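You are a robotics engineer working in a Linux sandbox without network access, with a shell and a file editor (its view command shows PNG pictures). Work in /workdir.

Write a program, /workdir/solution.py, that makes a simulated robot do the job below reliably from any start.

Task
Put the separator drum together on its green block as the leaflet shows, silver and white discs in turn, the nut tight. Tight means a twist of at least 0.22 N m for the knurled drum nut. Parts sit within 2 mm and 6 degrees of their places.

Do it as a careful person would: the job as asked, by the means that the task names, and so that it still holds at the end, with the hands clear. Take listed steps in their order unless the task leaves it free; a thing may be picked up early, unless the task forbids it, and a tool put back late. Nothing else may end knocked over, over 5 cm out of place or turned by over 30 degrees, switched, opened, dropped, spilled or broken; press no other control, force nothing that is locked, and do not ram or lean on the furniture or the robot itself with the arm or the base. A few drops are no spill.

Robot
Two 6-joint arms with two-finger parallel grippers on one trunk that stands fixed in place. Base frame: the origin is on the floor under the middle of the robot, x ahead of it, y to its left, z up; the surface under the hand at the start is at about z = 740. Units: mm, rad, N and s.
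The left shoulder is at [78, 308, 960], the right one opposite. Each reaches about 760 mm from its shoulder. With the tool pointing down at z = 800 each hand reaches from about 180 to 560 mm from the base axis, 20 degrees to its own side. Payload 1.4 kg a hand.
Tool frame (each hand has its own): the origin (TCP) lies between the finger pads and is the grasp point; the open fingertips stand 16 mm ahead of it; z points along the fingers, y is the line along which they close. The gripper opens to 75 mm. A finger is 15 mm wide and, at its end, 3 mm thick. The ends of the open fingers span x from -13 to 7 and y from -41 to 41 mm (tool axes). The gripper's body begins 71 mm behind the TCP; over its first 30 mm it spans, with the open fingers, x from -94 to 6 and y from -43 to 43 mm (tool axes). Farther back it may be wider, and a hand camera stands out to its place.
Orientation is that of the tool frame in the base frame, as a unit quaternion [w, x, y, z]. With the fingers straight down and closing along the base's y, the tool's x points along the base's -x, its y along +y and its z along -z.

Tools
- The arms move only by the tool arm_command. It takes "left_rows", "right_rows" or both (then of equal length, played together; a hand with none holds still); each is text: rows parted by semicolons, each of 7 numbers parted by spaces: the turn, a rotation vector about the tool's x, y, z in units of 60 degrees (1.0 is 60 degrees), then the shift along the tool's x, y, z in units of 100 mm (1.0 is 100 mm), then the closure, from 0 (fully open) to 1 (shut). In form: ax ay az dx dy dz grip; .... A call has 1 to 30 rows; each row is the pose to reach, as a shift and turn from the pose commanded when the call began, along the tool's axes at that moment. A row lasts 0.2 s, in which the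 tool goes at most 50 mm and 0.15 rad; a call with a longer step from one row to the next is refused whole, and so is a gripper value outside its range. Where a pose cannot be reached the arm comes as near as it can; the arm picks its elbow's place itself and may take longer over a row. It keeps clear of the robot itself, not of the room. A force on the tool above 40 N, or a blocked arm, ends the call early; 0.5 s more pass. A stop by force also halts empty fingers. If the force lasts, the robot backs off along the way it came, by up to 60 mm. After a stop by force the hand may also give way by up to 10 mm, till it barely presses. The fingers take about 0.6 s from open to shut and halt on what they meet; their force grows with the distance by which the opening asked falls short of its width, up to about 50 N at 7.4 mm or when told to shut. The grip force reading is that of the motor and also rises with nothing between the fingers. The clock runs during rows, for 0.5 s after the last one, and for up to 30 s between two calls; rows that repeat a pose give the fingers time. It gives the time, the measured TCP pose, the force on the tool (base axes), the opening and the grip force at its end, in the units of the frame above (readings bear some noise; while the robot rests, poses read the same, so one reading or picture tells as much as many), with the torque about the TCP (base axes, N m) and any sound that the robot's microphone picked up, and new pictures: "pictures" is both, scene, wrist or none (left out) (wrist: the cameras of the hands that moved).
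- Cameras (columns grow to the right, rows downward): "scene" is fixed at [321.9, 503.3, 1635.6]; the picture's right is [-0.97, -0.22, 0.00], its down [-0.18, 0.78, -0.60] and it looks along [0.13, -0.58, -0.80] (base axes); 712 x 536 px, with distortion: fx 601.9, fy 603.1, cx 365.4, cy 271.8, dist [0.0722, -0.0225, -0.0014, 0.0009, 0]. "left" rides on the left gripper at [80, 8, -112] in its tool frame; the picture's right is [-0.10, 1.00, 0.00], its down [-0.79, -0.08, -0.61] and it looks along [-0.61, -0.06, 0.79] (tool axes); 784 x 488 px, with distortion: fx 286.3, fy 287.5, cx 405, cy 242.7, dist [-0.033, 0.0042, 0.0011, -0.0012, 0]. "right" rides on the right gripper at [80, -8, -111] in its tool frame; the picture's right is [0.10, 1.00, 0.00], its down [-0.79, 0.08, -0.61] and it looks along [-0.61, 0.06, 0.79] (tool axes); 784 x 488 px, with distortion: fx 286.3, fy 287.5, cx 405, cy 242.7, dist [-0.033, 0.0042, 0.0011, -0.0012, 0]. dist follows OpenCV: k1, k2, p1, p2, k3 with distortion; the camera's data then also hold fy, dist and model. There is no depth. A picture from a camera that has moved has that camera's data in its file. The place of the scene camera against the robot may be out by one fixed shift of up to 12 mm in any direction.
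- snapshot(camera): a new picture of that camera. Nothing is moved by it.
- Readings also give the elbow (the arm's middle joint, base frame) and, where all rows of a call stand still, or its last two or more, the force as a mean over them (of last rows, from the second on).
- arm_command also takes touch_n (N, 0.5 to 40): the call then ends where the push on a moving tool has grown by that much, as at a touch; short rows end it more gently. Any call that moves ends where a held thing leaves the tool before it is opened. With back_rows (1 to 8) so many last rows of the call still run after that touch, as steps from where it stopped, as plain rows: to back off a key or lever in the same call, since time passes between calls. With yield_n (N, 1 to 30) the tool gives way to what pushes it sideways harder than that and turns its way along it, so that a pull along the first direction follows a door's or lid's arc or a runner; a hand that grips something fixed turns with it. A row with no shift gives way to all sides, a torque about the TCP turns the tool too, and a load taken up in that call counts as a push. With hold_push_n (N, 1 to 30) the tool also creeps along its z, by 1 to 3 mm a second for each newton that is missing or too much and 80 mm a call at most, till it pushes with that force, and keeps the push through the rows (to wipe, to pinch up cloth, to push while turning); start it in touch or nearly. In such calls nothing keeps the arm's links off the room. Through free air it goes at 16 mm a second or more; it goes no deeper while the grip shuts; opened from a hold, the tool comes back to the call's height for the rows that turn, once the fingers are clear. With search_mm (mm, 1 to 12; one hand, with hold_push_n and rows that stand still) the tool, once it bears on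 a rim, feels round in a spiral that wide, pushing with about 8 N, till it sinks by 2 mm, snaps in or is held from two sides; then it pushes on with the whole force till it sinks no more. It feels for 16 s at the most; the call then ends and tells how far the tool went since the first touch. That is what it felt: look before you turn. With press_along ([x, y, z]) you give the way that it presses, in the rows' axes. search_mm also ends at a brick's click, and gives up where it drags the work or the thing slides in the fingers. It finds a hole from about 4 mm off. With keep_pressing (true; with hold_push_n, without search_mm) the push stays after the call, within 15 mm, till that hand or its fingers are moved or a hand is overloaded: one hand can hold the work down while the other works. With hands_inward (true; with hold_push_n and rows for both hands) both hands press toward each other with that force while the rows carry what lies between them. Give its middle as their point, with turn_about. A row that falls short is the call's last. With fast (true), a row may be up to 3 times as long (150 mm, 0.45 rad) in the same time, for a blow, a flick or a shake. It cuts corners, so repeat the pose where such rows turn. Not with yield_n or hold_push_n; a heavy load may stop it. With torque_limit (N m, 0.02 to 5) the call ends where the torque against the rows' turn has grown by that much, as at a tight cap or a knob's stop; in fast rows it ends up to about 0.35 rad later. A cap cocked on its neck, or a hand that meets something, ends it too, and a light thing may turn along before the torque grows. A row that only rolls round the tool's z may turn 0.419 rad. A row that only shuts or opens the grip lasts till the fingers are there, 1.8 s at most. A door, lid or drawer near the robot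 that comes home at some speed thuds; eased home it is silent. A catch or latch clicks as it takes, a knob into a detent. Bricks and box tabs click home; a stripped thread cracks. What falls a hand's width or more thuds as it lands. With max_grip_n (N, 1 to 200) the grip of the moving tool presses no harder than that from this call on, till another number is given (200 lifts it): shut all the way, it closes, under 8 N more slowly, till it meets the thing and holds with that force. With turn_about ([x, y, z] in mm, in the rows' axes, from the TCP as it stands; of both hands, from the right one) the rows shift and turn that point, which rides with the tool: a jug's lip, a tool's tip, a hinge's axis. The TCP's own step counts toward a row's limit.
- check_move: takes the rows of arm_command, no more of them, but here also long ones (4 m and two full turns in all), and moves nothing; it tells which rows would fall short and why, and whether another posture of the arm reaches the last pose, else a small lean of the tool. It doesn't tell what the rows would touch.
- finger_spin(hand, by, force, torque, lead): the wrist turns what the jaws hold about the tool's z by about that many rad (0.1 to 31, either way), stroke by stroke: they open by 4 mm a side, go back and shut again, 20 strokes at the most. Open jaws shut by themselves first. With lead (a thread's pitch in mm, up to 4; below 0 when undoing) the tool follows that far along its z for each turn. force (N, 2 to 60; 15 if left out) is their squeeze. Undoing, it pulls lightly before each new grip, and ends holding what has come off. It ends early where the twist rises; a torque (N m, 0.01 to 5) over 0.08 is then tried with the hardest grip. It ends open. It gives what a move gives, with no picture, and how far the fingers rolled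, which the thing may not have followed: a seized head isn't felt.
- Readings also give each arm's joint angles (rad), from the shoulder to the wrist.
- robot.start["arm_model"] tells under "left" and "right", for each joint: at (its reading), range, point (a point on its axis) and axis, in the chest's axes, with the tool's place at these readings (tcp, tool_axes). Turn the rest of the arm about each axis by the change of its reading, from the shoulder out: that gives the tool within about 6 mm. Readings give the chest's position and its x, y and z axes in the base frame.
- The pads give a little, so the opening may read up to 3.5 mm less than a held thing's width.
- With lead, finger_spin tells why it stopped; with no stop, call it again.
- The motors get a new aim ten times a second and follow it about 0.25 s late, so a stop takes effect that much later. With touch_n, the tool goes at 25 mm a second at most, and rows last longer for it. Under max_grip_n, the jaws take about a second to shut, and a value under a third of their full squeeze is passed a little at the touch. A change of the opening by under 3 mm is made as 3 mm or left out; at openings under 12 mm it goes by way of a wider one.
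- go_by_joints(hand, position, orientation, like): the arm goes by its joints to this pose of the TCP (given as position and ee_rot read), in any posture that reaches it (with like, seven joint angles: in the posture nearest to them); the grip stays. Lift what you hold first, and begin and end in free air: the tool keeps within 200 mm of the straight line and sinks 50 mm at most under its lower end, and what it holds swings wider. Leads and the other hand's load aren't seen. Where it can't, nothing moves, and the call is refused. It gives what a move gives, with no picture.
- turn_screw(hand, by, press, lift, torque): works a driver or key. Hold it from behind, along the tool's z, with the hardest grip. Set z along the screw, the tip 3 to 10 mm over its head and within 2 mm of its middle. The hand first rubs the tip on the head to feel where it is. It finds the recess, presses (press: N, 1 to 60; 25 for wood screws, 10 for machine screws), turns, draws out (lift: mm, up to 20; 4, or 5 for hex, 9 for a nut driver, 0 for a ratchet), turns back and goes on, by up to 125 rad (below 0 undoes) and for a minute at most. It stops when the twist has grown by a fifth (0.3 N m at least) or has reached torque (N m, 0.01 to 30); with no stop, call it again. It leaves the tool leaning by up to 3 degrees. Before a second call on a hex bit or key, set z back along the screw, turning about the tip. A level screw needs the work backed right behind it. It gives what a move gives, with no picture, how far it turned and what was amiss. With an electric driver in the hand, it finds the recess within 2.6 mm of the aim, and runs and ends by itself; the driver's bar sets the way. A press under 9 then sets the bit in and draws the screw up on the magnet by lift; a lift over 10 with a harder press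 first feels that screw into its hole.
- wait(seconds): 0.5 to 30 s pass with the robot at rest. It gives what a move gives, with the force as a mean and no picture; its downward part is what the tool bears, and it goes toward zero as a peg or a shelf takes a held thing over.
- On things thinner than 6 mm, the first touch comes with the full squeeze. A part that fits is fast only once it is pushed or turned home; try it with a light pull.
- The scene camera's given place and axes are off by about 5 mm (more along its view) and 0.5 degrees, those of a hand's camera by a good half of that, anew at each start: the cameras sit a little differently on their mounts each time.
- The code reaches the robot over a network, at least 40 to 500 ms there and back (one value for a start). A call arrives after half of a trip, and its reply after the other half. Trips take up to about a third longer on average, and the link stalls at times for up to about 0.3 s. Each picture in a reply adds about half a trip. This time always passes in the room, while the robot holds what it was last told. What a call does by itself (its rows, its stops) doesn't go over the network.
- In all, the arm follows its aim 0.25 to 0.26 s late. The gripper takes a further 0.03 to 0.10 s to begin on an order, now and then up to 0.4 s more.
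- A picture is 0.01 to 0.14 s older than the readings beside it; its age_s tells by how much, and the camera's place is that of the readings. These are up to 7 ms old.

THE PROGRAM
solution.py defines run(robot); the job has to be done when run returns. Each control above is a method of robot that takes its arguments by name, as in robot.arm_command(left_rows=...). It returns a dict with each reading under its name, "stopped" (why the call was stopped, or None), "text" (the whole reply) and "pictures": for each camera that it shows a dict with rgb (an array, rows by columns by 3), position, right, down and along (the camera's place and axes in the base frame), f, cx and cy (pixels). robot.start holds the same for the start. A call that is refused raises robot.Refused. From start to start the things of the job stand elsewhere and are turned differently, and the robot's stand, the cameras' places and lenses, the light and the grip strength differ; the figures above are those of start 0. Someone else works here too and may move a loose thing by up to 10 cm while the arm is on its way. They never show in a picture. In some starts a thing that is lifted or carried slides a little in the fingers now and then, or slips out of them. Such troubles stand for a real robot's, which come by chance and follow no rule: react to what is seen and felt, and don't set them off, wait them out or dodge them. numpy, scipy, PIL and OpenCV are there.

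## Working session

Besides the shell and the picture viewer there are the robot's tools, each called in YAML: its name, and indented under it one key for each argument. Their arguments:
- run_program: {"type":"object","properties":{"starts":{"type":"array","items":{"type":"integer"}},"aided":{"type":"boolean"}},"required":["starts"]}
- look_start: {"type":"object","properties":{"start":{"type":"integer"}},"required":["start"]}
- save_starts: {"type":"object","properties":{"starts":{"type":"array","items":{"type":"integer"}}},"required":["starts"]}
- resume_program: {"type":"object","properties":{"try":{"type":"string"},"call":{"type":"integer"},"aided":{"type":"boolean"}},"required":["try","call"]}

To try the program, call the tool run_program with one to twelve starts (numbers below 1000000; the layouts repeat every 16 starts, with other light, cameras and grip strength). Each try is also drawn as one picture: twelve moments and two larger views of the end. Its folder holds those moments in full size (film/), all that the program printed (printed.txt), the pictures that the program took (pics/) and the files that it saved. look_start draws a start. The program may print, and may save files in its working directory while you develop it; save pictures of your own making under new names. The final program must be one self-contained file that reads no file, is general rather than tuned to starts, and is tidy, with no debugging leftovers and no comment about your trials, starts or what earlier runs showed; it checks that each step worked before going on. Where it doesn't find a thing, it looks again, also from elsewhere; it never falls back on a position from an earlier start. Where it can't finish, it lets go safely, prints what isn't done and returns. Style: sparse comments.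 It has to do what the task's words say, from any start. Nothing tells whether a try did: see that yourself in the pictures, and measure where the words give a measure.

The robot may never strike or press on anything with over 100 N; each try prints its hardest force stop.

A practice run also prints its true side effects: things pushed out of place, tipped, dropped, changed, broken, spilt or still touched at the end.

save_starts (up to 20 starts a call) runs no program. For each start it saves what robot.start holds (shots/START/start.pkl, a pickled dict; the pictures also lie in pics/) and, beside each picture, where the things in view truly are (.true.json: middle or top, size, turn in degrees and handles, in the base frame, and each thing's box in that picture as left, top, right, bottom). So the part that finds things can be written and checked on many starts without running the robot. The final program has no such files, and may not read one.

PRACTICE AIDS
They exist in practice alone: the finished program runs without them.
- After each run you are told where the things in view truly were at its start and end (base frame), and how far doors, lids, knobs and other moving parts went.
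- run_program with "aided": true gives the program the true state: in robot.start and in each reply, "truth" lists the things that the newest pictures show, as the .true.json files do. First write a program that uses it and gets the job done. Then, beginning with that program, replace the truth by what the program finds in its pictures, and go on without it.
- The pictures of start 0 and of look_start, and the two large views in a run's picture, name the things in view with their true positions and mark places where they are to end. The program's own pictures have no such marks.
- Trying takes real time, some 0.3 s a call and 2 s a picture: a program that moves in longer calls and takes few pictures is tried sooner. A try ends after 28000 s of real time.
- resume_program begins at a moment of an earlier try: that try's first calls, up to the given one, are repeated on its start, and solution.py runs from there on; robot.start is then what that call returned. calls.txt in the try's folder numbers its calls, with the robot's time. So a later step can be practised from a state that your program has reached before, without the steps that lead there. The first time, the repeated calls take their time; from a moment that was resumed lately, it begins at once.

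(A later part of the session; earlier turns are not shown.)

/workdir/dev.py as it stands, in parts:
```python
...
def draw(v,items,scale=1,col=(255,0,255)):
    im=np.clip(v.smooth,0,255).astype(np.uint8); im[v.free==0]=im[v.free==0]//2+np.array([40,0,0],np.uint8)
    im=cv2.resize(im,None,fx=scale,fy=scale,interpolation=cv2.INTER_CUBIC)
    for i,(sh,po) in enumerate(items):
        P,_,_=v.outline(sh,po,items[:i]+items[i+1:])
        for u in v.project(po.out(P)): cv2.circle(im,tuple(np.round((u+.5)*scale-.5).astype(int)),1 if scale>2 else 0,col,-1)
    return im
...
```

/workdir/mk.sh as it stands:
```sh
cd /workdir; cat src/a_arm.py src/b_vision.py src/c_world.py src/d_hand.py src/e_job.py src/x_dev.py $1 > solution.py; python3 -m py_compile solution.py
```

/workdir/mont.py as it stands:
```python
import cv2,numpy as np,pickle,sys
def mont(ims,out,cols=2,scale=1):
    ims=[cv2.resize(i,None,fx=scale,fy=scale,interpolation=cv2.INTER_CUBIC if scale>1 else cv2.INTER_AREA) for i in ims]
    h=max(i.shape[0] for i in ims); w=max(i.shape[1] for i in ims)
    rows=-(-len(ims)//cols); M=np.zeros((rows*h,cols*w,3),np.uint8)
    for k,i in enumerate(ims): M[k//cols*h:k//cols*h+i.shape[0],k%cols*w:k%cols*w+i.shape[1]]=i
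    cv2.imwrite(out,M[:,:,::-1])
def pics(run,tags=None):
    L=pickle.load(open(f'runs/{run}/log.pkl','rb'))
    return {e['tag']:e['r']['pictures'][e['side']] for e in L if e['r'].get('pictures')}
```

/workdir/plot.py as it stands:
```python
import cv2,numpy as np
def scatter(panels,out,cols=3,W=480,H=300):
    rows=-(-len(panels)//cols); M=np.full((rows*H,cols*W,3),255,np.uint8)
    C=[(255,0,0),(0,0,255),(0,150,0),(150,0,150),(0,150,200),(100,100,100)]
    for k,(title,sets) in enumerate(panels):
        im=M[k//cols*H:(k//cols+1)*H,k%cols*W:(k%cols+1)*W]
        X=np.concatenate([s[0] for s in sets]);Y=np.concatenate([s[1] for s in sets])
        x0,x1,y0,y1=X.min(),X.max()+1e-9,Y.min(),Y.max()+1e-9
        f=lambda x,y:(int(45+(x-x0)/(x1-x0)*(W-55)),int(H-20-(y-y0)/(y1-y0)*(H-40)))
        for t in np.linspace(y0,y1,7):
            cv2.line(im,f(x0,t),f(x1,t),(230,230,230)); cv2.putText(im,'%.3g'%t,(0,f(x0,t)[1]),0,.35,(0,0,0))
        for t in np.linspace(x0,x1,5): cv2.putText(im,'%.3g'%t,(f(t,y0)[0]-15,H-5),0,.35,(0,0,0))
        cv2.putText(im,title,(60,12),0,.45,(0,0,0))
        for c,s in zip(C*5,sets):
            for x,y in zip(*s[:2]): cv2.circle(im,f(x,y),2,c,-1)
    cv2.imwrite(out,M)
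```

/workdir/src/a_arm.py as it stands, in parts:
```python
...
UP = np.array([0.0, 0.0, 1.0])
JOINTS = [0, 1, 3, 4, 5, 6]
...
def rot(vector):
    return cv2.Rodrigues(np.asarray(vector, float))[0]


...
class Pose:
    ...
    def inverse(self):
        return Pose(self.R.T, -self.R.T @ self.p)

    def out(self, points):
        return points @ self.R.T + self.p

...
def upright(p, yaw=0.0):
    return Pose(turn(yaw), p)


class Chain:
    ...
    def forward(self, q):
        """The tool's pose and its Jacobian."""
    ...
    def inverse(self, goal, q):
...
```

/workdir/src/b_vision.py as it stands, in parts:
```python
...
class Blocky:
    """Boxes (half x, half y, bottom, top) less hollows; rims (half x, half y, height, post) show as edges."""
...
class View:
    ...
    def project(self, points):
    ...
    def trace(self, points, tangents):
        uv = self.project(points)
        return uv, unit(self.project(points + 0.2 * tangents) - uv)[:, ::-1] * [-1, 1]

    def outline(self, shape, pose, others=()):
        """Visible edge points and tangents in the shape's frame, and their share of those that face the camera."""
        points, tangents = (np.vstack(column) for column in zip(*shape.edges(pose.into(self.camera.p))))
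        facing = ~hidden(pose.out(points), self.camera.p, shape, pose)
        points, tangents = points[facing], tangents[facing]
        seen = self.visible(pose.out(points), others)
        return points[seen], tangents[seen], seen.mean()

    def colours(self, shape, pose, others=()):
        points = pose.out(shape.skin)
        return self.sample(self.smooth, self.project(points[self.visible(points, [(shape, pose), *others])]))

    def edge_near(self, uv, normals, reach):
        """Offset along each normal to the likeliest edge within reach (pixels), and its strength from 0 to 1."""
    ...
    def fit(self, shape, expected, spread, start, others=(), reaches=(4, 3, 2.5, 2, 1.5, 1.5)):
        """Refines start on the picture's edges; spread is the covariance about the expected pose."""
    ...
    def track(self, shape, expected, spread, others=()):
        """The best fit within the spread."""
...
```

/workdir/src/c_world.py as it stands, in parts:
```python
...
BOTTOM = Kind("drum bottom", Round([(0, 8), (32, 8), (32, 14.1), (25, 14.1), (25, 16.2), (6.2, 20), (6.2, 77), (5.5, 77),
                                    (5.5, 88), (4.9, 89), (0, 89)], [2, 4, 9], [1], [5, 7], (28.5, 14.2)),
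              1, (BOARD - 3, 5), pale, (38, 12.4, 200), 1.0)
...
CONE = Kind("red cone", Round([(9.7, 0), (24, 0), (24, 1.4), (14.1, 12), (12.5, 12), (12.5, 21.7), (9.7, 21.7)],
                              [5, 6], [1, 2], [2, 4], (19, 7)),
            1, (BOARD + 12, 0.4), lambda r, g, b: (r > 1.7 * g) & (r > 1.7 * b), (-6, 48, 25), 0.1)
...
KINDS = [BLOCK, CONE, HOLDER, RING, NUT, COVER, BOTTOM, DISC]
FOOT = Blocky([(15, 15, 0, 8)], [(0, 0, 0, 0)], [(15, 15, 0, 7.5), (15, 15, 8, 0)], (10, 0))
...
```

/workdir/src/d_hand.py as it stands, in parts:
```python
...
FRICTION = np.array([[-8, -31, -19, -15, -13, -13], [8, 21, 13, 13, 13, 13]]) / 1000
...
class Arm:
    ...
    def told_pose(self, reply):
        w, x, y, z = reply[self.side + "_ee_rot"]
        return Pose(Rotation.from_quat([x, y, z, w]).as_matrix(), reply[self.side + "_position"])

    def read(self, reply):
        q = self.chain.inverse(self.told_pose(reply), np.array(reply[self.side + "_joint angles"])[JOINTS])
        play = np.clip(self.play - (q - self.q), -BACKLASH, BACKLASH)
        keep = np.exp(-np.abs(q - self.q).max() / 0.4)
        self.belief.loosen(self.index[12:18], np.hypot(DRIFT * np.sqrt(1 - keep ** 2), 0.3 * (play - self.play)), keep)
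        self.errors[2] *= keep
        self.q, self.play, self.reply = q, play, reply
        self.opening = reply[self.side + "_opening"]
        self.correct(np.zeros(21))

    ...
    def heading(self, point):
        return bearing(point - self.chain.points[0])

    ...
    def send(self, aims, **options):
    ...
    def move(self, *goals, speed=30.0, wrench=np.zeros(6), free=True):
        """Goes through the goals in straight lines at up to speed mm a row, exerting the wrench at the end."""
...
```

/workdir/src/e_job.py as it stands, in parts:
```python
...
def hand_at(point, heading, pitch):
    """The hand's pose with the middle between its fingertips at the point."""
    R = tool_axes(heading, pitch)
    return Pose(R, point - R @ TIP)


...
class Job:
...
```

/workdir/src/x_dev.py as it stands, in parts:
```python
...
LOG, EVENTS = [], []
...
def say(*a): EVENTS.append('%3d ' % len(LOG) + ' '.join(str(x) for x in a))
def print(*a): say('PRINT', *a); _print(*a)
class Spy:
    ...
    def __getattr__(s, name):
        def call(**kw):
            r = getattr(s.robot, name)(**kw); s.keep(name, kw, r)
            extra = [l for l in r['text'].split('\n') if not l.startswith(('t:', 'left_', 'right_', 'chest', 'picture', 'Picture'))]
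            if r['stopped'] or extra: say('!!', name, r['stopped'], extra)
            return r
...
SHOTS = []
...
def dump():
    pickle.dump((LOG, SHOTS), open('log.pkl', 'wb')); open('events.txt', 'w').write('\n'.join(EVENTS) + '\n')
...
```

```bash
cd /workdir; sed -i "s/'picture', 'Picture'))\]/'picture', 'Picture', 'right joints allow', 'left joints allow'))]/" src/x_dev.py; grep -v "joints allow" runs/007_start0/events.txt | cut -c1-210; grep "!!" runs/007_start0/events.txt | cut -c5-200 | sed 's/[0-9.-]\+/N/g' | sort | uniq -c
```

```text
  2 move r t2 [ 394.7 -270.2  919.6] d [ 82.2 -30.1 -41. ] err [-0.7  1.3 -3.6  0.4  0.4 -0.1] lag [ -8  13   8  -9 -10 -17] {'speed': 40}
  3 look r jump [ 0.1 -0.  -0.1] 
  4 move l t8 [394.7 230.5 919.6] d [ 108.  -191.8  -38.6] err [-0.6 -0.1 -0.7 -0.1  0.2 -0.2] lag [  8  20 -21 -16  16  15] {'speed': 40}
  5 look l jump [-3.2 -0.5 -3.4] blo62/5 bot48/0 dis61/4 dis56/1
  6 move r t13 [414.9 -81.4 919.6] d [ 19.3 189.    2.6] err [-1.3  0.4 -0.2 -0.2  0.1  0.1] lag [  4  21 -19   9  10  11] {'speed': 40}
  7 look r jump [-0.5 -0.6 -1.1] blo62/1 hol69/1 nut55/1 bot51/1 dis62/1 dis40/0 dis56/0 dis47/0 dis61/2 dis60/2
  8 move r t18 [ 307.5 -389.1  945.3] d [-105.6 -307.5   27. ] err [ 0.9  0.1 -2.2  0.2  0.6 -0.1] lag [ -9  10 -15   9 -13 -16] {'speed': 40}
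  9 move l t20 [414.9  61.5 919.6] d [  21.9 -168.6    4.4] err [-1.5 -0.  -0.2 -0.2 -0.1  0.1] lag [  7  28 -31  21  16  10] {'speed': 40}
 10 look l jump [ 1.7  2.2 -1.2] blo67/4 cov54/0 bot50/4 dis67/2 dis73/0 dis60/2 dis66/1
 11 move l t25 [307.5 389.1 945.3] d [-107.7  325.3   27.2] err [ 0.5  0.3 -1.6 -0.2  0.4 -0. ] lag [ -7  15 -22  14 -14 -11] {'speed': 40}
 12 move r t28 [ 473.5 -171.   919. ] d [166.  217.8 -24.4] err [-1.3 -0.7 -1.4  0.   0.2  0. ] lag [  8  22 -24 -12  14 -16] {'speed': 40}
 13 look r jump [0.  0.5 0. ] blo64/1 hol73/2 nut55/0 bot59/1 dis58/2 dis45/0 dis54/0
 14 move r t33 [ 336.  -399.3  920. ] d [-136.1 -228.1    2.3] err [ 1.8 -0.   3.3 -0.4 -0.9  0.1] lag [-11 -20  11  15 -13 -19] {'speed': 40}
 15 look r jump [0.9 0.9 1.2] blo62/1 hol65/2 rin70/2 nut60/1 cov50/1
 16 move l t36 [336.  379.4 920. ] d [ 27.5 -10.6 -24.8] err [ 0.4  0.3 -1.6 -0.2  0.3  0.4] lag [  9  14  16 -15 -14 -18] {'speed': 40}
 17 look l jump [ 0.6 -0.5  0.8] dis60/2 dis48/0 dis58/1 dis59/0 dis59/1 dis60/0
 18 move r t39 [ 473.5 -369.5  919. ] d [134.6  29.1  -5.4] err [-0.4  1.  -1.6 -0.1  0.3  0. ] lag [  3  19 -21 -12  11  10] {'speed': 40}
 19 look r jump [ 0.9 -0.1 -0.8] hol75/0 rin52/0 nut57/0 bot45/1
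 20 move l t42 [473.5 329.8 919. ] d [136.2 -49.3   0.2] err [ 2.   1.4  1.   0.1  0.  -0.2] lag [ 12  13  -9 -22  18  16] {'speed': 40}
 21 look l jump [ 0.2 -0.3  0.8] dis54/0 dis60/0 dis59/0
 22 move r t46 [ 298.7 -170.3  920.4] d [-175.9  198.     3.6] err [ 1.9  0.9 -2.   0.1  0.2  0. ] lag [  8  12 -16  18 -12  12] {'speed': 40}
 23 look r jump [ 0.4 -1.1  0.5] blo63/3 hol76/0 rin69/0 nut59/1 cov58/0 dis44/0 dis43/1 dis49/0
 24 move l t51 [298.7 130.4 920.4] d [-177.8 -200.3   -0.7] err [-1.8 -2.  -2.   0.2  0.4 -0.3] lag [  1  14 -17  15 -17   9] {'speed': 40}
 25 look l jump [ 0.9  1.8 -0.1] cov54/0 dis71/0 dis58/0 dis67/1 dis69/0 dis64/3
 25 right 3.2971279946101553 30
 26 move r t55 [ 549.7 -271.7  865.5] d [ 248.6 -101.1  -54. ] err [0.6 0.3 2.3 0.1 0.2 0.2] lag [ -9  19  28 -28 -13 -14] {'speed': 40}
 27 grip r (55,) 55.0 0.1 shift [ 0.3 -0.1 -1.4]
 28 look r jump [ 0.2  0.2 -0.5] hol52/4 bot54/0
 29 move r t60 [ 549.2 -271.8  812.4] d [ -1.5  -0.5 -53.5] err [ 0.2  0.1  0.7  0.2 -0.3  0. ] lag [  8  24  10 -11  15  12] {'speed': 12}
 30 look r jump [-0.2 -0.6 -0.7] hol58/2 nut44/1 bot54/0
 31 move r t63 [ 549.3 -272.   800.3] d [  0.    0.4 -12.1] err [ 1.2 -0.2  1.2  0.2 -0.1  0.1] lag [  8  21  20 -19  16  13] {'speed': 6}
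 32 grip r (0, 200) 12.0 49.7 shift [-0.1  0.1 -0.4]
 33 move r t67 [ 550.4 -272.1  831.1] d [ 0.  0. 30.] err [ 1.3  0.4 -2.1 -0.2 -0.2 -0.2] lag [  4 -39 -24   6   6   9] {'speed': 8, 'free': False}
 34 look r jump [ 0.1 -0.1  0.1] hol59/4 bot53/0
 34   held drum bottom seen local [20.3 -0.  48.8] at [ 558.8 -271.6  776.6] tilt 0.3 open 12.0 true tilt 0 err [ 1.4 -0.2 -0.6]
 35 move l t72 [307.5 389.1 945.3] d [  8.9 259.8  25.9] err [-0.1 -1.3 -2.3 -0.5  0.5  0.1] lag [ -8  10 -19  14 -15 -17] {'speed': 40}
 36 move r t76 [448.4 -83.7 852.1] d [-103.4  188.1   23.1] err [ 1.8  2.   0.6  0.1 -0.6 -0.2] lag [  4  18  11 -25  10   8] {'speed': 25}
 37 look r jump [-0.9 -0.   0.6] blo62/1 bot52/0 dis53/2 dis40/0 dis39/1 dis43/0 dis44/1 dis49/1 dis48/0
 37   held drum bottom seen local [20.1  0.  48.8] at [456.1 -78.  801.1] tilt 0.8 open 12.0 true tilt 1 err [ 1.  -0.1 -0.2]
 38 move l t82 [370.6   0.8 815.4] d [  62.8 -387.4 -128. ] err [-1.  -0.9  1.8 -0.3 -0.2 -0.6] lag [  6  20   8 -12 -11 -12] {'speed': 40}
 39 look l jump [-0.   2.4 -3. ] blo58/4 cov51/0 bot50/2 dis47/0 dis38/0 dis44/0
 39   held drum bottom seen local [20.3 -0.  48.7] at [455.5 -78.4 800.4] tilt 0.5 open 12.0 true tilt 1 err [ 1.7 -0.3  0.2]
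 40 move r t86 [449.9 -85.6 852.1] d [ 1.  -3.5 -0.6] err [ 3.   1.4  0.1  0.5 -0.6 -0.3] lag [ -8  15 -25  13 -15 -19] 
 41 look l jump [-0.5  0.1 -0.6] blo59/2 cov53/2 bot51/3 dis45/1 dis38/0 dis43/1
 41   held drum bottom seen local [20.4 -0.  48.7] at [458.3 -79.8 799.1] tilt 0.6 open 12.0 true tilt 1 err [ 1.6 -1.  -0.2]
 42 move r t88 [449.9 -85.4 902.1] d [-3.5  0.1 50.7] err [ 3.6  1.1  0.7  0.2 -0.4 -0.1] lag [  8 -39 -15   6   9 -17] 
 43 move l t90 [369.6   1.7 820.7] d [ 0.5 -0.8  7.1] err [ 0.1 -0.6 -0.1  0.   0.1  0.3] lag [  4  18  15 -21   9   8] 
 44 look l jump [-0.4 -0.5  1.5] blo57/1 cov48/3 bot53/3 dis43/2 dis38/0 dis40/0
 44   held drum bottom seen local [20.5  0.  48.5] at [459.1 -80.2 851.7] tilt 0.6 open 12.0 true tilt 1 err [ 2.3 -2.   0.4]
 45 move r t93 [448.4 -83.6 902. ] d [-5.7  1.8 -1.9] err [ 2.9  1.9  0.8  0.2 -0.6  0.1] lag [  6 -38  15 -22  10  14] 
 46 look l jump [-0.3  0.2 -0.4] blo58/2 cov44/1 bot51/1 dis42/0 dis41/0 dis42/0
 46   held drum bottom seen local [20.5 -0.  48.5] at [458.  -79.2 850.7] tilt 0.6 open 12.0 true tilt 1 err [ 2.2 -2.1  1.4]
 47 move r t98 [448.4 -83.7 822. ] d [ -3.1  -1.  -80.8] err [ 1.   0.2 -0.   0.4 -0.2 -0.4] lag [ -5  17   9 -18 -11   7] {'speed': 12}
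 48 look r jump [-0.4  0.  -0.7] blo50/2 bot53/1 dis51/0 dis37/0 dis41/1 dis36/0 dis43/0
 48   held drum bottom seen local [20.4  0.  48.5] at [455.1 -79.6 769.1] tilt 0.7 open 12.0 true tilt 1 err [ 1.4  0.1 -0.2]
 49 look l jump [ 0.   0.1 -0.1] blo57/2 cov46/3 bot53/1 dis43/1 dis39/0 dis43/0
 49   held drum bottom seen local [20.5 -0.  48.3] at [454.6 -80.  769.3] tilt 0.7 open 12.0 true tilt 1 err [ 0.9 -0.2 -0.1]
 50 trim r [-0.2 -0.3] -> [0. 0.]
 55 trim r [0.6 0.3] -> [ 0.2 -0. ]
 58 trim r [-1.2  0.3] -> [0.1 0.1]
 63 trim r [2.3 0.8] -> [2.4 1.1]
 68 trim r [-0.  -1.6] -> [1.  0.5]
 73 trim r [1.1 2.1] -> [-0.4  0.3]
 78 trim r [-2.5 -0. ] -> [ 1.1 -0.8]
 83 trim r [ 2.4 -1.4] -> [ 0.2 -0.3]
 84 look r jump [ 0.   0.1 -0.3] blo50/2 bot55/0 dis49/0 dis37/0 dis42/3 dis46/0 dis40/0
 84   held drum bottom seen local [20.4  0.  48.3] at [452.7 -80.7 764.4] tilt 0.7 open 12.0 true tilt 1 err [ 0.4 -0.1  0. ]
 85 look l jump [-0.8  0.3 -1.4] blo55/7 cov50/2 bot48/1 dis43/2 dis37/0 dis39/0
 85   held drum bottom seen local [20.5 -0.  48.3] at [452.5 -80.9 764.4] tilt 0.7 open 12.0 true tilt 1 err [ 0.2 -0.1  0. ]
     20 !! arm_command None ["left joints allow a turn about the tool's z of: [N, N]"]
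     64 !! arm_command None ["right joints allow a turn about the tool's z of: [N, N]"]
```

```bash
cd /workdir; cat >> dev.py <<'EOF'
KN={k.name:k for k in KINDS}
def load(run):
    import glob
    return pickle.load(open(glob.glob(f'/workdir/runs/{run}*/log.pkl')[0],'rb'))
def picture(LOG,i,side): 
    p=dict(LOG[i][2]['pictures'][side]); p['rgb']=cv2.imdecode(p['rgb'],1); return p
def shot(LOG,SHOTS,n):
    """n = the number shown in events.txt"""
    i,side,cam,free,things=[s for s in SHOTS if s[0]==n-1][0]
    p=picture(LOG,i,side); v=View(p); v.camera=Pose(*cam); v.free=cv2.imdecode(free,0); v.rgb=p['rgb']; v.truth=LOG[i][2].get('truth')
    return v,[(KN[t[0]],Pose(t[1],t[2]),t[3]) for t in things]
EOF
cat > show.py <<'EOF'
from dev import *
# show.py run kind half scale overlay n1 n2 ...
run,kind,half,scale,over=sys.argv[1],sys.argv[2],int(sys.argv[3]),float(sys.argv[4]),int(sys.argv[5]); L,S=load(run); ims=[]
for n in sys.argv[6:]:
    v,T=shot(L,S,int(n)); items=[(k.shape,p) for k,p,_ in T]
    for o in ([0,1] if over==2 else [over]):
        im=draw(v,items,scale) if o else cv2.resize(v.rgb,None,fx=scale,fy=scale,interpolation=cv2.INTER_CUBIC)
        if kind!='all':
            k,p,_=[t for t in T if kind in t[0].name][0]; c=v.project(p.out(UP*k.shape.height*.5)); c=np.clip(c,half,[784-half,488-half])
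            x0,y0=((c-half)*scale).astype(int); im=im[y0:y0+int(2*half*scale),x0:x0+int(2*half*scale)][::-1,::-1].copy()
        else: im=im[:int(360*scale)].copy()
        cv2.putText(im,n,(5,18),0,.6,(255,255,0),2); ims.append(im)
mont(ims,'v/a.png',cols=max(1,min(len(ims),1600//ims[0].shape[1])))
EOF
python3 show.py 007 bottom 80 2.4 2 39 41 44 46 48 49; cp v/a.png v/b.png; python3 show.py 007 all 80 1 1 5 10 17 25
```

```text
(no output)
```

View /workdir/v/b.png

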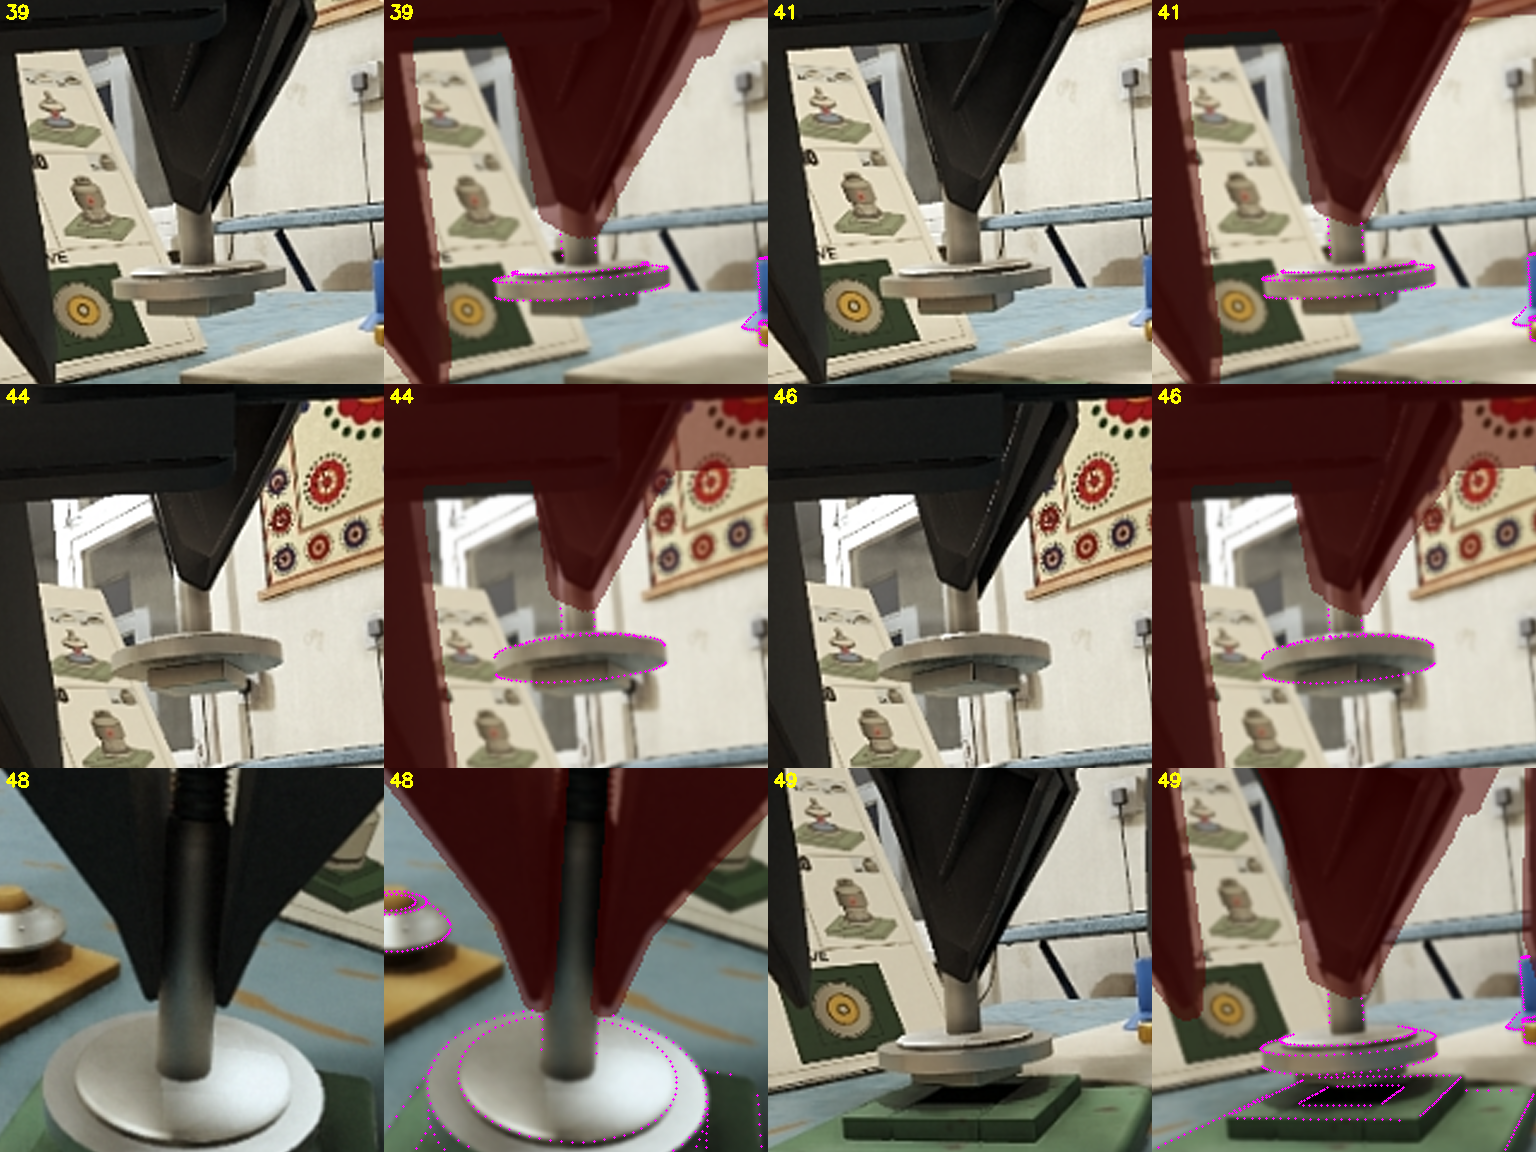

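View /workdir/v/a.png

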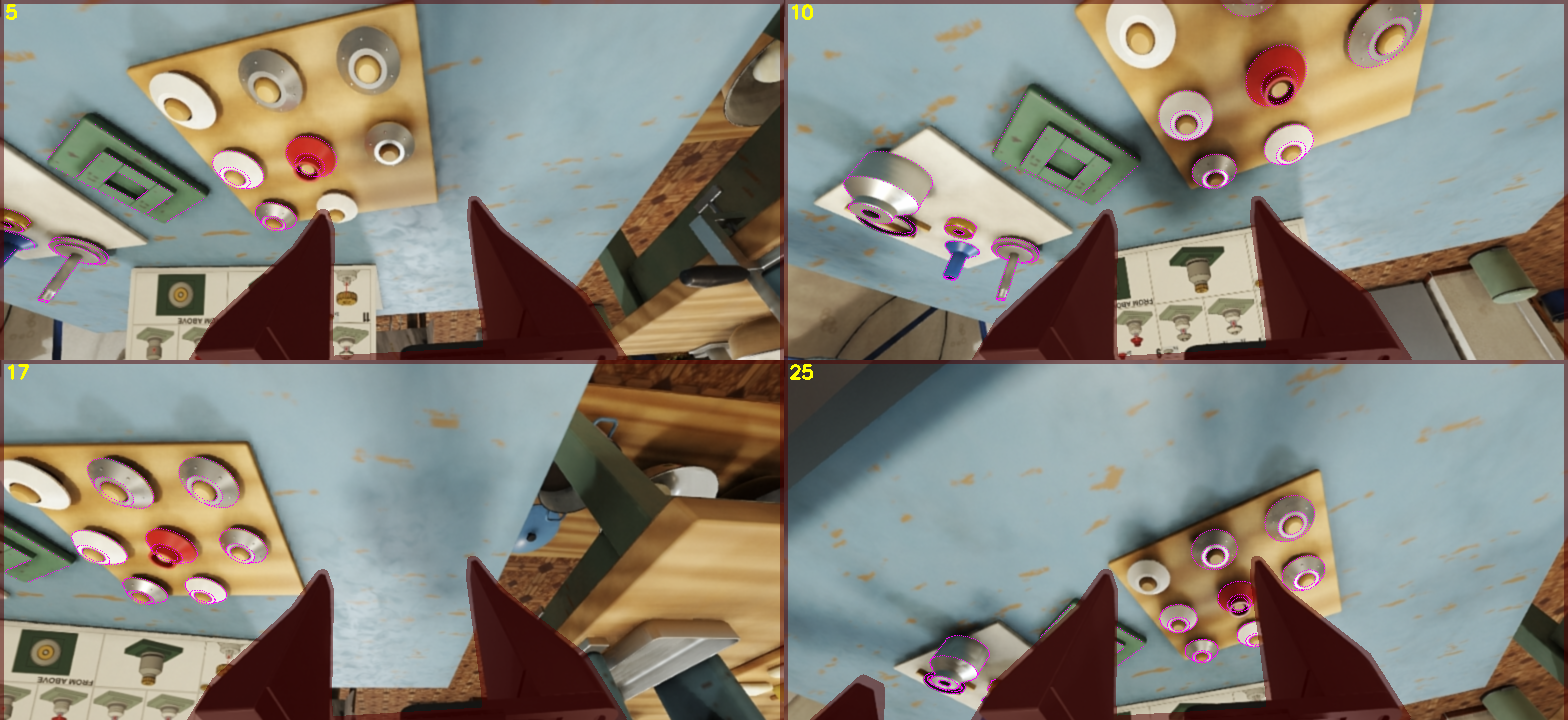

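```bash
cd /workdir; cat > t4.py <<'EOF'
from dev import *
L,S=load('007')
v,T=shot(L,S,25)
for k,p,s in T: print(k.name,p.p,s)
v,T=shot(L,S,10)
for i,(k,p,s) in enumerate(T):
    if k is CONE:
        o=[(a.shape,b) for j,(a,b,_) in enumerate(T) if j!=i]
        f=v.track(k.shape,p,np.diag([1,1,1,.001,.001,.001]),o); print(f.score,f.share,f.strain,v.colours(k.shape,f.pose,o)[:3])
# foot yaw
from plot import scatter
pan=[]
for n in (39,41,44,46,49,85):
    v,T=shot(L,S,n); k,p,_=[t for t in T if t[0] is BOTTOM][0]; t=[t for t in v.truth if t['name']=='drum bottom'][0]
    ys=np.arange(0,90,1.); sc=[];sc2=[]
    for y in ys:
        q=p@upright([0,0,0],y-p.yaw); P,Tn,_=v.outline(FOOT,q,[(BOTTOM.shape,q)]); uv,nn=v.trace(q.out(P),Tn@q.R.T)
        d,s=v.edge_near(uv,nn,1.5); a=s*np.exp(-(d/.7)**2); sc.append(a[np.abs(Tn[:,2])>.5].mean()); sc2.append(a[np.abs(Tn[:,2])<.5].mean())
    pan.append((f'{n} true {t["yaw"]%90}',[(ys,np.array(sc)),(ys,np.array(sc2))]))
scatter(pan,'v/a.png')
EOF
python3 t4.py
```

```text
block [454.56 -80.22 739.78] False
disc holder [ 526.75 -356.01  749.9 ] False
sealing ring [ 432.69 -357.75  759.26] False
drum nut [ 485.22 -294.64  749.97] False
drum cover [ 392.67 -262.36  750.43] True
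drum bottom [ 557.4  -271.35  749.05] False
disc [455.21  54.9  762.21] True
disc [529.07  57.49 761.63] True
disc [451.9  135.93 761.99] False
disc [375.71 212.44 762.32] True
disc [449.55 215.01 761.91] True
disc [378.4  132.27 762.39] True
disc [526.43 137.47 761.77] False
```

View /workdir/v/a.png

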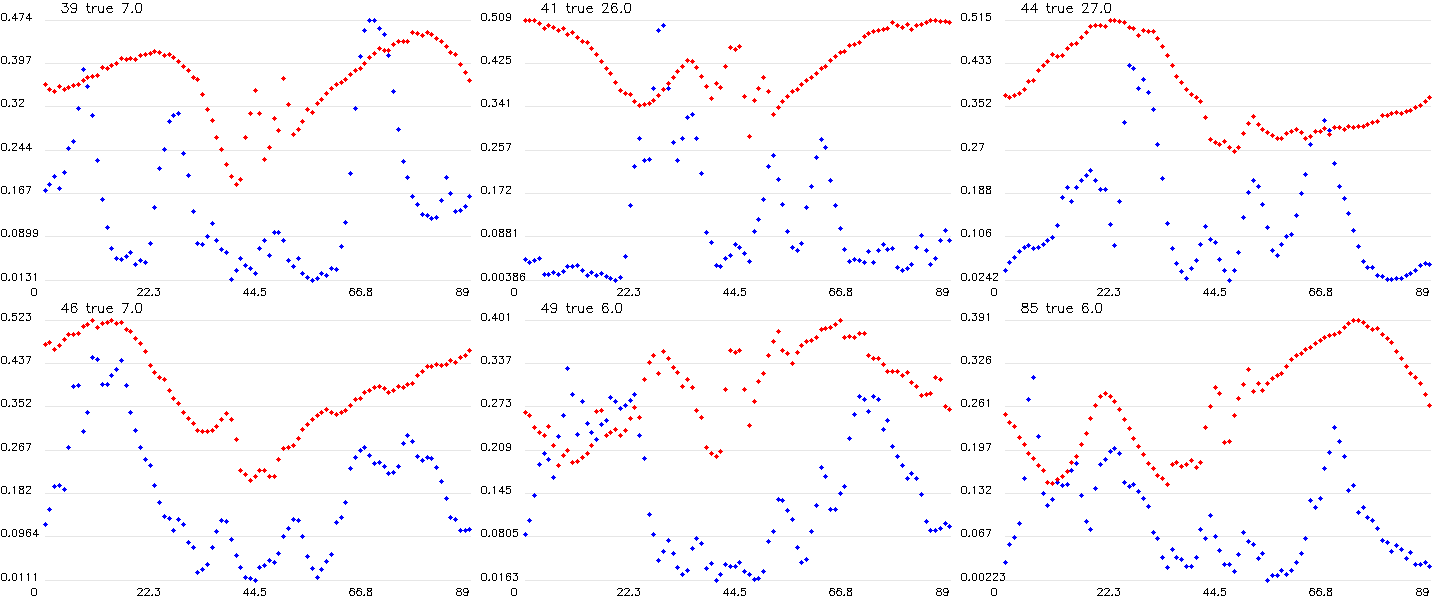

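```bash
cd /workdir; cat > t4.py <<'EOF'
from dev import *
from plot import scatter
L,S=load('007'); V=[]
for n in (39,41,44,46,49,85):
    v,T=shot(L,S,n); k,p,_=[t for t in T if t[0] is BOTTOM][0]; t=[t for t in v.truth if t['name']=='drum bottom'][0]
    f=v.fit(BOTTOM.shape,p,np.diag([1,1,1,1e-4,1e-4,1e-8]),p); V.append((v,f.pose,t['yaw']))
def sc(half,z0,dy):
    F=Blocky([(half,half,z0,8)],[(0,0,0,0)],[(half,half,z0,7.5-z0)],(10,0)); o=[]
    for v,p,yaw in V:
        q=p@upright([0,0,0],yaw+dy-p.yaw); P,Tn,_=v.outline(F,q,[(BOTTOM.shape,q)]); uv,nn=v.trace(q.out(P),Tn@q.R.T)
        d,s=v.edge_near(uv,nn,1.5); a=s*np.exp(-(d/.7)**2); o.append([a[np.abs(Tn[:,2])>.5].mean(),a[np.abs(Tn[:,2])<.5].mean()])
    return np.mean(o,0)
for half in(14,14.5,15,15.25,15.5,16): print(half,np.array([sc(half,0,dy)[0] for dy in range(-4,7)]))
print([sc(15,z,1)[1].round(2) for z in(-1,-.5,0,.5,1,1.5)])
ims=[]
for v,p,yaw in V:
    q=p@upright([0,0,0],yaw-p.yaw); im=draw(v,[(FOOT,q),(BOTTOM.shape,q)],6); c=(v.project(q.p+UP*6)*6).astype(int); ims.append(im[c[1]-110:c[1]+110,c[0]-260:c[0]+260][::-1,::-1])
mont(ims,'v/a.png',3)
EOF
python3 t4.py
```

```text
14 [0.3  0.28 0.3  0.34 0.36 0.32 0.27 0.23 0.2  0.19 0.17]
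14.5 [0.35 0.38 0.44 0.49 0.47 0.42 0.37 0.37 0.34 0.29 0.24]
15 [0.13 0.18 0.25 0.3  0.31 0.31 0.34 0.35 0.32 0.27 0.25]
15.25 [0.09 0.12 0.16 0.2  0.21 0.22 0.26 0.26 0.23 0.23 0.22]
15.5 [0.1  0.13 0.15 0.15 0.15 0.15 0.19 0.18 0.16 0.15 0.17]
16 [0.17 0.18 0.18 0.19 0.17 0.14 0.12 0.08 0.07 0.08 0.1 ]
[np.float64(0.15), np.float64(0.2), np.float64(0.32), np.float64(0.5), np.float64(0.49), np.float64(0.25)]
```

View /workdir/v/a.png

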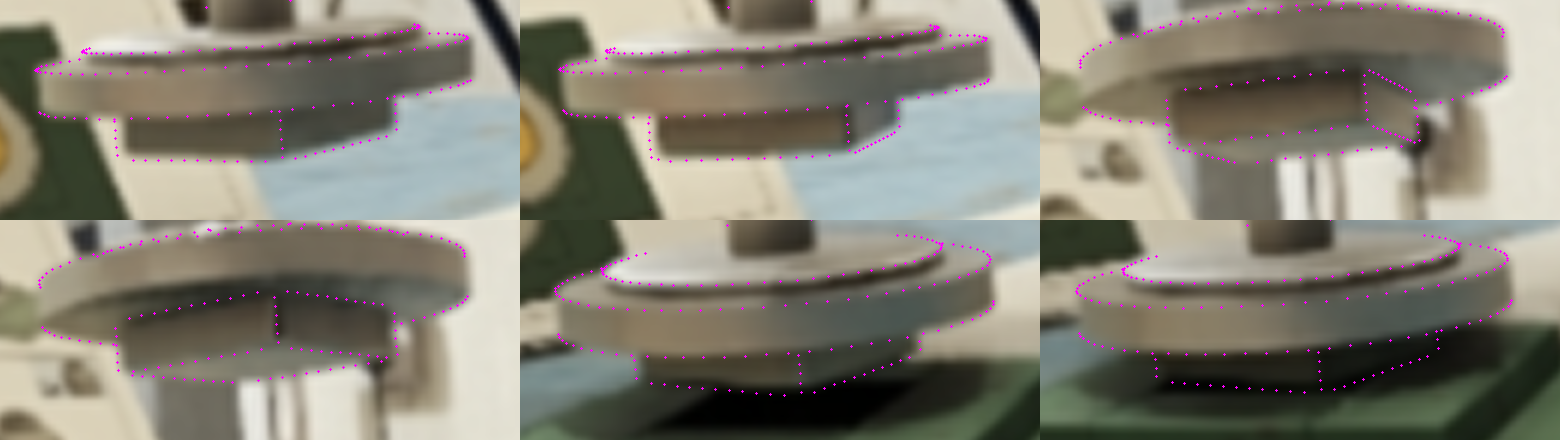

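```bash
cd /workdir; cat > t5.py <<'EOF'
from dev import *
L,S=load(sys.argv[1]); side=sys.argv[2]; ch=Chain(L[0][2],side); aim=ch.at.copy(); q0=None
np.set_printoptions(precision=1)
for n,(name,kw,r) in enumerate(L,1):
    if side+'_rows' not in kw: continue
    row=np.array(kw[side+'_rows'].split(';')[-1].split(),float); last=aim
    aim=ch.inverse(ch.forward(aim)[0]@Pose(rot(row[:3]*np.pi/3),row[3:6]*100),aim)
    w,x,y,z=r[side+'_ee_rot']; q=ch.inverse(Pose(Rotation.from_quat([x,y,z,w]).as_matrix(),r[side+'_position']),aim); qj=np.array(r[side+'_joint angles'])[JOINTS]
    if int(sys.argv[3])<=n<=int(sys.argv[4]): print(n,'%.1f'%r['t'],'daim',(aim-last)*1000,'dq',(q-q0)*1000,'lag',(aim-q)*1000,'dz %.1f'%(r[side+'_position'][2]-z0))
    q0=q; z0=r[side+'_position'][2]
EOF
python3 t5.py 007 right 47 72
```

```text
47 97.8 daim [ -21.3  183.7  160.3 -285.9  -29.8    1. ] dq [  -9.6  129.   166.3 -289.2   -8.6    7.9] lag [ -5.4  17.1   8.6 -18.4 -11.3   6.8] dz -82.0
48 98.5 daim [0. 0. 0. 0. 0. 0.] dq [ 0.   0.2  0.1 -0.3  0.   0. ] lag [ -5.4  16.9   8.5 -18.1 -11.3   6.8] dz -0.1
50 100.9 daim [ 0.  -0.  -0.  20.3 25.9 -0. ] dq [-0.7  0.6  1.7 -0.8  3.5 -1.2] lag [-4.6 16.3  6.8  2.9 11.1  8. ] dz -0.7
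51 102.0 daim [  0.   -0.    0.  -28.2   0.    0. ] dq [-1.3  2.  -2.3  1.7 -3.  -0.5] lag [ -3.3  14.3   9.1 -26.9  14.2   8.5] dz -0.3
52 103.2 daim [ -0.   -0.    0.   -2.5 -28.6   0. ] dq [ 1.5 -0.2  1.6 -6.7 -2.1  1.6] lag [ -4.8  14.5   7.4 -22.7 -12.3   6.9] dz 0.2
53 104.4 daim [ 0.   0.  -0.  26.6 -1.   0. ] dq [-0.9  0.3 -0.1  1.4 -3.4 -2. ] lag [-3.9 14.2  7.5  2.5 -9.9  8.9] dz -0.2
54 105.5 daim [ 0.  -0.   0.   1.8 26.1  0. ] dq [-1.   0.8 -0.5  0.9  4.4  2.3] lag [-2.9 13.4  8.   3.5 11.8  6.6] dz -0.3
55 106.7 daim [-0.  -0.   0.  -0.   1.2  0. ] dq [-0.3  0.1  1.3 -1.4 -0.2 -0.3] lag [-2.6 13.4  6.7  4.9 13.2  6.8] dz -0.3
56 107.8 daim [ -0.    0.   -0.    3.1 -32.4   0. ] dq [ 1.3 -0.  -0.2  5.6 -3.7 -1.8] lag [ -3.9  13.4   6.9   2.4 -15.5   8.6] dz -0.4
57 109.0 daim [ -0.   -0.    0.  -27.1  -3.9  -0. ] dq [ 0.9  0.7 -0.5 -1.6 -4.  -0.5] lag [ -4.7  12.7   7.4 -23.2 -15.4   9.2] dz 0.0
58 110.2 daim [ 0.  -0.  -0.  -1.4 -0.  -0. ] dq [ 0.  -0.5  2.4 -3.4  1.2  2.2] lag [ -4.8  13.2   5.  -21.1 -16.6   6.9] dz -0.2
59 111.3 daim [-0.  -0.   0.  -8.5 31.1  0. ] dq [ -0.8   0.9  -0.2 -12.1   6.5  -1.5] lag [ -4.   12.2   5.2 -17.6   8.1   8.4] dz 0.7
60 112.5 daim [  0.   -0.   -0.   22.6 -25.1   0. ] dq [-0.9 -0.1  0.9  0.1 -4.7  0.5] lag [ -3.1  12.4   4.3   4.9 -12.4   7.9] dz -0.2
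61 113.7 daim [ 0.  -0.   0.   2.4 -0.9  0. ] dq [ 1.6 -0.   0.5 -0.3  0.3 -0.5] lag [ -4.7  12.4   3.8   7.6 -13.5   8.4] dz -0.1
62 114.8 daim [-0.  -0.   0.   1.8 -0.9  0. ] dq [-1.6 -0.   1.4 -1.9 -2.2  1. ] lag [ -3.1  12.4   2.5  11.3 -12.2   7.4] dz -0.2
63 116.0 daim [ 0.   0.  -0.   1.7 27.   0. ] dq [ 0.9  0.4 -0.9 12.4  3.9  0.6] lag [-4.  12.   3.4  0.6 10.9  6.8] dz -1.0
64 117.2 daim [ 0.  -0.   0.   2.8  6.5 -0. ] dq [ 0.3  0.3  0.1 -0.9  6.7  0.4] lag [-4.2 11.7  3.3  4.4 10.7  6.4] dz -0.1
65 118.3 daim [ 0.  -0.   0.   2.6  0.  -0. ] dq [-0.1  0.   0.9 -1.  -0.1 -0.1] lag [-4.1 11.7  2.4  7.9 10.8  6.4] dz -0.2
66 119.5 daim [-0.  -0.   0.   2.9 -0.   0. ] dq [-0.7  0.9 -1.8  2.7 -0.8 -0.5] lag [-3.5 10.8  4.1  8.1 11.6  6.9] dz -0.1
67 120.7 daim [-0.  -0.   0.   2.1 -0.  -0. ] dq [-0.1 -0.2  0.8 -0.6 -0.1 -0.1] lag [-3.4 11.   3.3 10.9 11.6  7. ] dz -0.1
68 121.8 daim [-0.  -0.   0.   2.1 -0.  -0. ] dq [-0.2 -0.9  4.4 -1.1 -0.5  0.4] lag [-3.2 11.9 -1.  14.1 12.1  6.6] dz -0.8
69 123.0 daim [ -0.   -0.    0.  -43.1 -32.1  -0. ] dq [ 0.2  1.  -1.3 -0.2 -8.5  0.1] lag [ -3.4  10.9   0.3 -28.7 -11.5   6.5] dz 0.0
70 124.2 daim [-0.  -0.   0.  -6.2 -0.   0. ] dq [-0.4  0.2 -1.3 -3.5 -1.8 -2.4] lag [ -2.9  10.7   1.6 -31.4  -9.7   8.9] dz 0.6
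71 125.3 daim [ 0.   0.  -0.  -0.8 24.9  0. ] dq [-1.4 -0.6  0.7 -3.1  3.3  2.2] lag [ -1.5  11.2   0.9 -29.1  11.9   6.7] dz 0.3
72 126.5 daim [-0.  -0.  -0.  33.6 -0.  -0. ] dq [ 0.6 -0.4  0.9 -0.   2.2  0. ] lag [-2.1 11.7 -0.   4.5  9.7  6.7] dz -0.1
```

```bash
cd /workdir; python3 - <<'EOF'
s=open('src/d_hand.py').read()
s=s.replace('''        q = self.chain.inverse(self.told_pose(reply), np.array(reply[self.side + "_joint angles"])[JOINTS])
''','''        q = np.array(reply[self.side + "_joint angles"])[JOINTS]
        pose, J = self.chain.forward(q)
        q += np.linalg.pinv(J[:3]) @ (reply[self.side + "_position"] - pose.p)
''')
open('src/d_hand.py','w').write(s)
EOF
cat > x2.py <<'EOF'
@guarded
def run(robot):
    J=Job(robot); a=J.arms['right']; p=np.array([480,-120,880.])
    a.move(hand_at(p,a.heading(p),25)); R=[]
    for j,span in ((3,24),(4,24),(0,16),(1,40)):
        base=a.q[j]
        seq=np.r_[np.arange(span*.3,span*1.5,span/12),np.arange(span*.2,-span*1.1,-span/12),np.arange(0,span*.9,span/12)]
        for d in seq:
            aim=a.aim.copy(); aim[j]=base+d/1000; a.send([aim]*2); R.append((j,(aim[j]-base)*1000,(a.q[j]-base)*1000))
    rng=np.random.default_rng(0); D=[]
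    for i in range(24):
        goal=a.q+rng.normal(size=6)*[.003,.003,.003,.008,.008,.008]; mid=goal+FRICTION.mean(0); half=(FRICTION[1]-FRICTION[0])/2
        amps=[np.linspace(1.8,.4,12),np.linspace(1.6,.6,12),np.linspace(1.7,.4,7)][i%3]; rep=[1,2,2][i%3]
        aims=[mid+half*A*(-1)**k for k,A in enumerate(amps) for _ in range(rep)]+[mid]
        q0=a.q.copy(); p0=a.chain.forward(goal)[0].p; a.send(aims); say('dither',i%3,(goal-q0)*1000,(a.q-goal)*1000,a.chain.forward(a.q)[0].p-p0)
    pickle.dump(R,open('R.pkl','wb'))
EOF
sh mk.sh x2.py
```

```text
(no output)
```

run_program:
  starts: [3]
  aided: true

```text
start 3: the program ran to its end; ended at 302 s after 194 calls; force stops 0; side effects: none; picture: runs/008_start3/film.png
truly, at the start (base frame, mm): green drum block middle [486.0, 83.0, 752.0], turned 11.0 degrees; drum bottom middle [537.0, -84.0, 794.0], turned 12.0 degrees; rubber sealing ring middle [443.0, -210.0, 761.0], turned 0.0 degrees; disc holder middle [537.0, -210.0, 775.0], turned 0.0 degrees; silver disc middle [370.0, 302.0, 768.0], turned -3.0 degrees; white disc middle [366.0, 222.0, 768.0], turned -3.0 degrees; silver disc middle [449.0, 377.0, 768.0], turned -3.0 degrees; white disc middle [518.0, 293.0, 768.0], turned -3.0 degrees; silver disc middle [513.0, 213.0, 768.0], turned -3.0 degrees; white disc middle [439.0, 218.0, 768.0], turned -3.0 degrees; silver disc middle [375.0, 382.0, 768.0], turned -3.0 degrees; red dividing cone middle [444.0, 298.0, 773.0], turned -3.0 degrees; drum cover middle [391.0, -88.0, 779.0], turned 95.0 degrees; knurled drum nut middle [497.0, -148.0, 756.0], turned 0.0 degrees; peg board middle [444.0, 298.0, 760.0], turned -3.0 degrees; white drying board middle [485.0,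 -150.0, 749.0], turned 0.0 degrees
truly, at the end (base frame, mm): green drum block middle [486.0, 83.0, 752.0], turned 11.0 degrees; drum bottom middle [537.0, -84.0, 794.0], turned 12.0 degrees; rubber sealing ring middle [443.0, -210.0, 761.0], turned 0.0 degrees; disc holder middle [537.0, -210.0, 775.0], turned 0.0 degrees; silver disc middle [370.0, 302.0, 768.0], turned -3.0 degrees; white disc middle [366.0, 222.0, 768.0], turned -3.0 degrees; silver disc middle [449.0, 377.0, 768.0], turned -3.0 degrees; white disc middle [518.0, 293.0, 768.0], turned -3.0 degrees; silver disc middle [513.0, 213.0, 768.0], turned -3.0 degrees; white disc middle [439.0, 218.0, 768.0], turned -3.0 degrees; silver disc middle [375.0, 382.0, 768.0], turned -3.0 degrees; red dividing cone middle [444.0, 298.0, 773.0], turned -3.0 degrees; drum cover middle [391.0, -88.0, 779.0], turned 95.0 degrees; knurled drum nut middle [497.0, -148.0, 756.0], turned 0.0 degrees; white drying board middle [485.0, -150.0, 749.0], turned 0.0 degrees; peg board middle [444.0, 298.0, 760.0], turned -3.0 degrees
```

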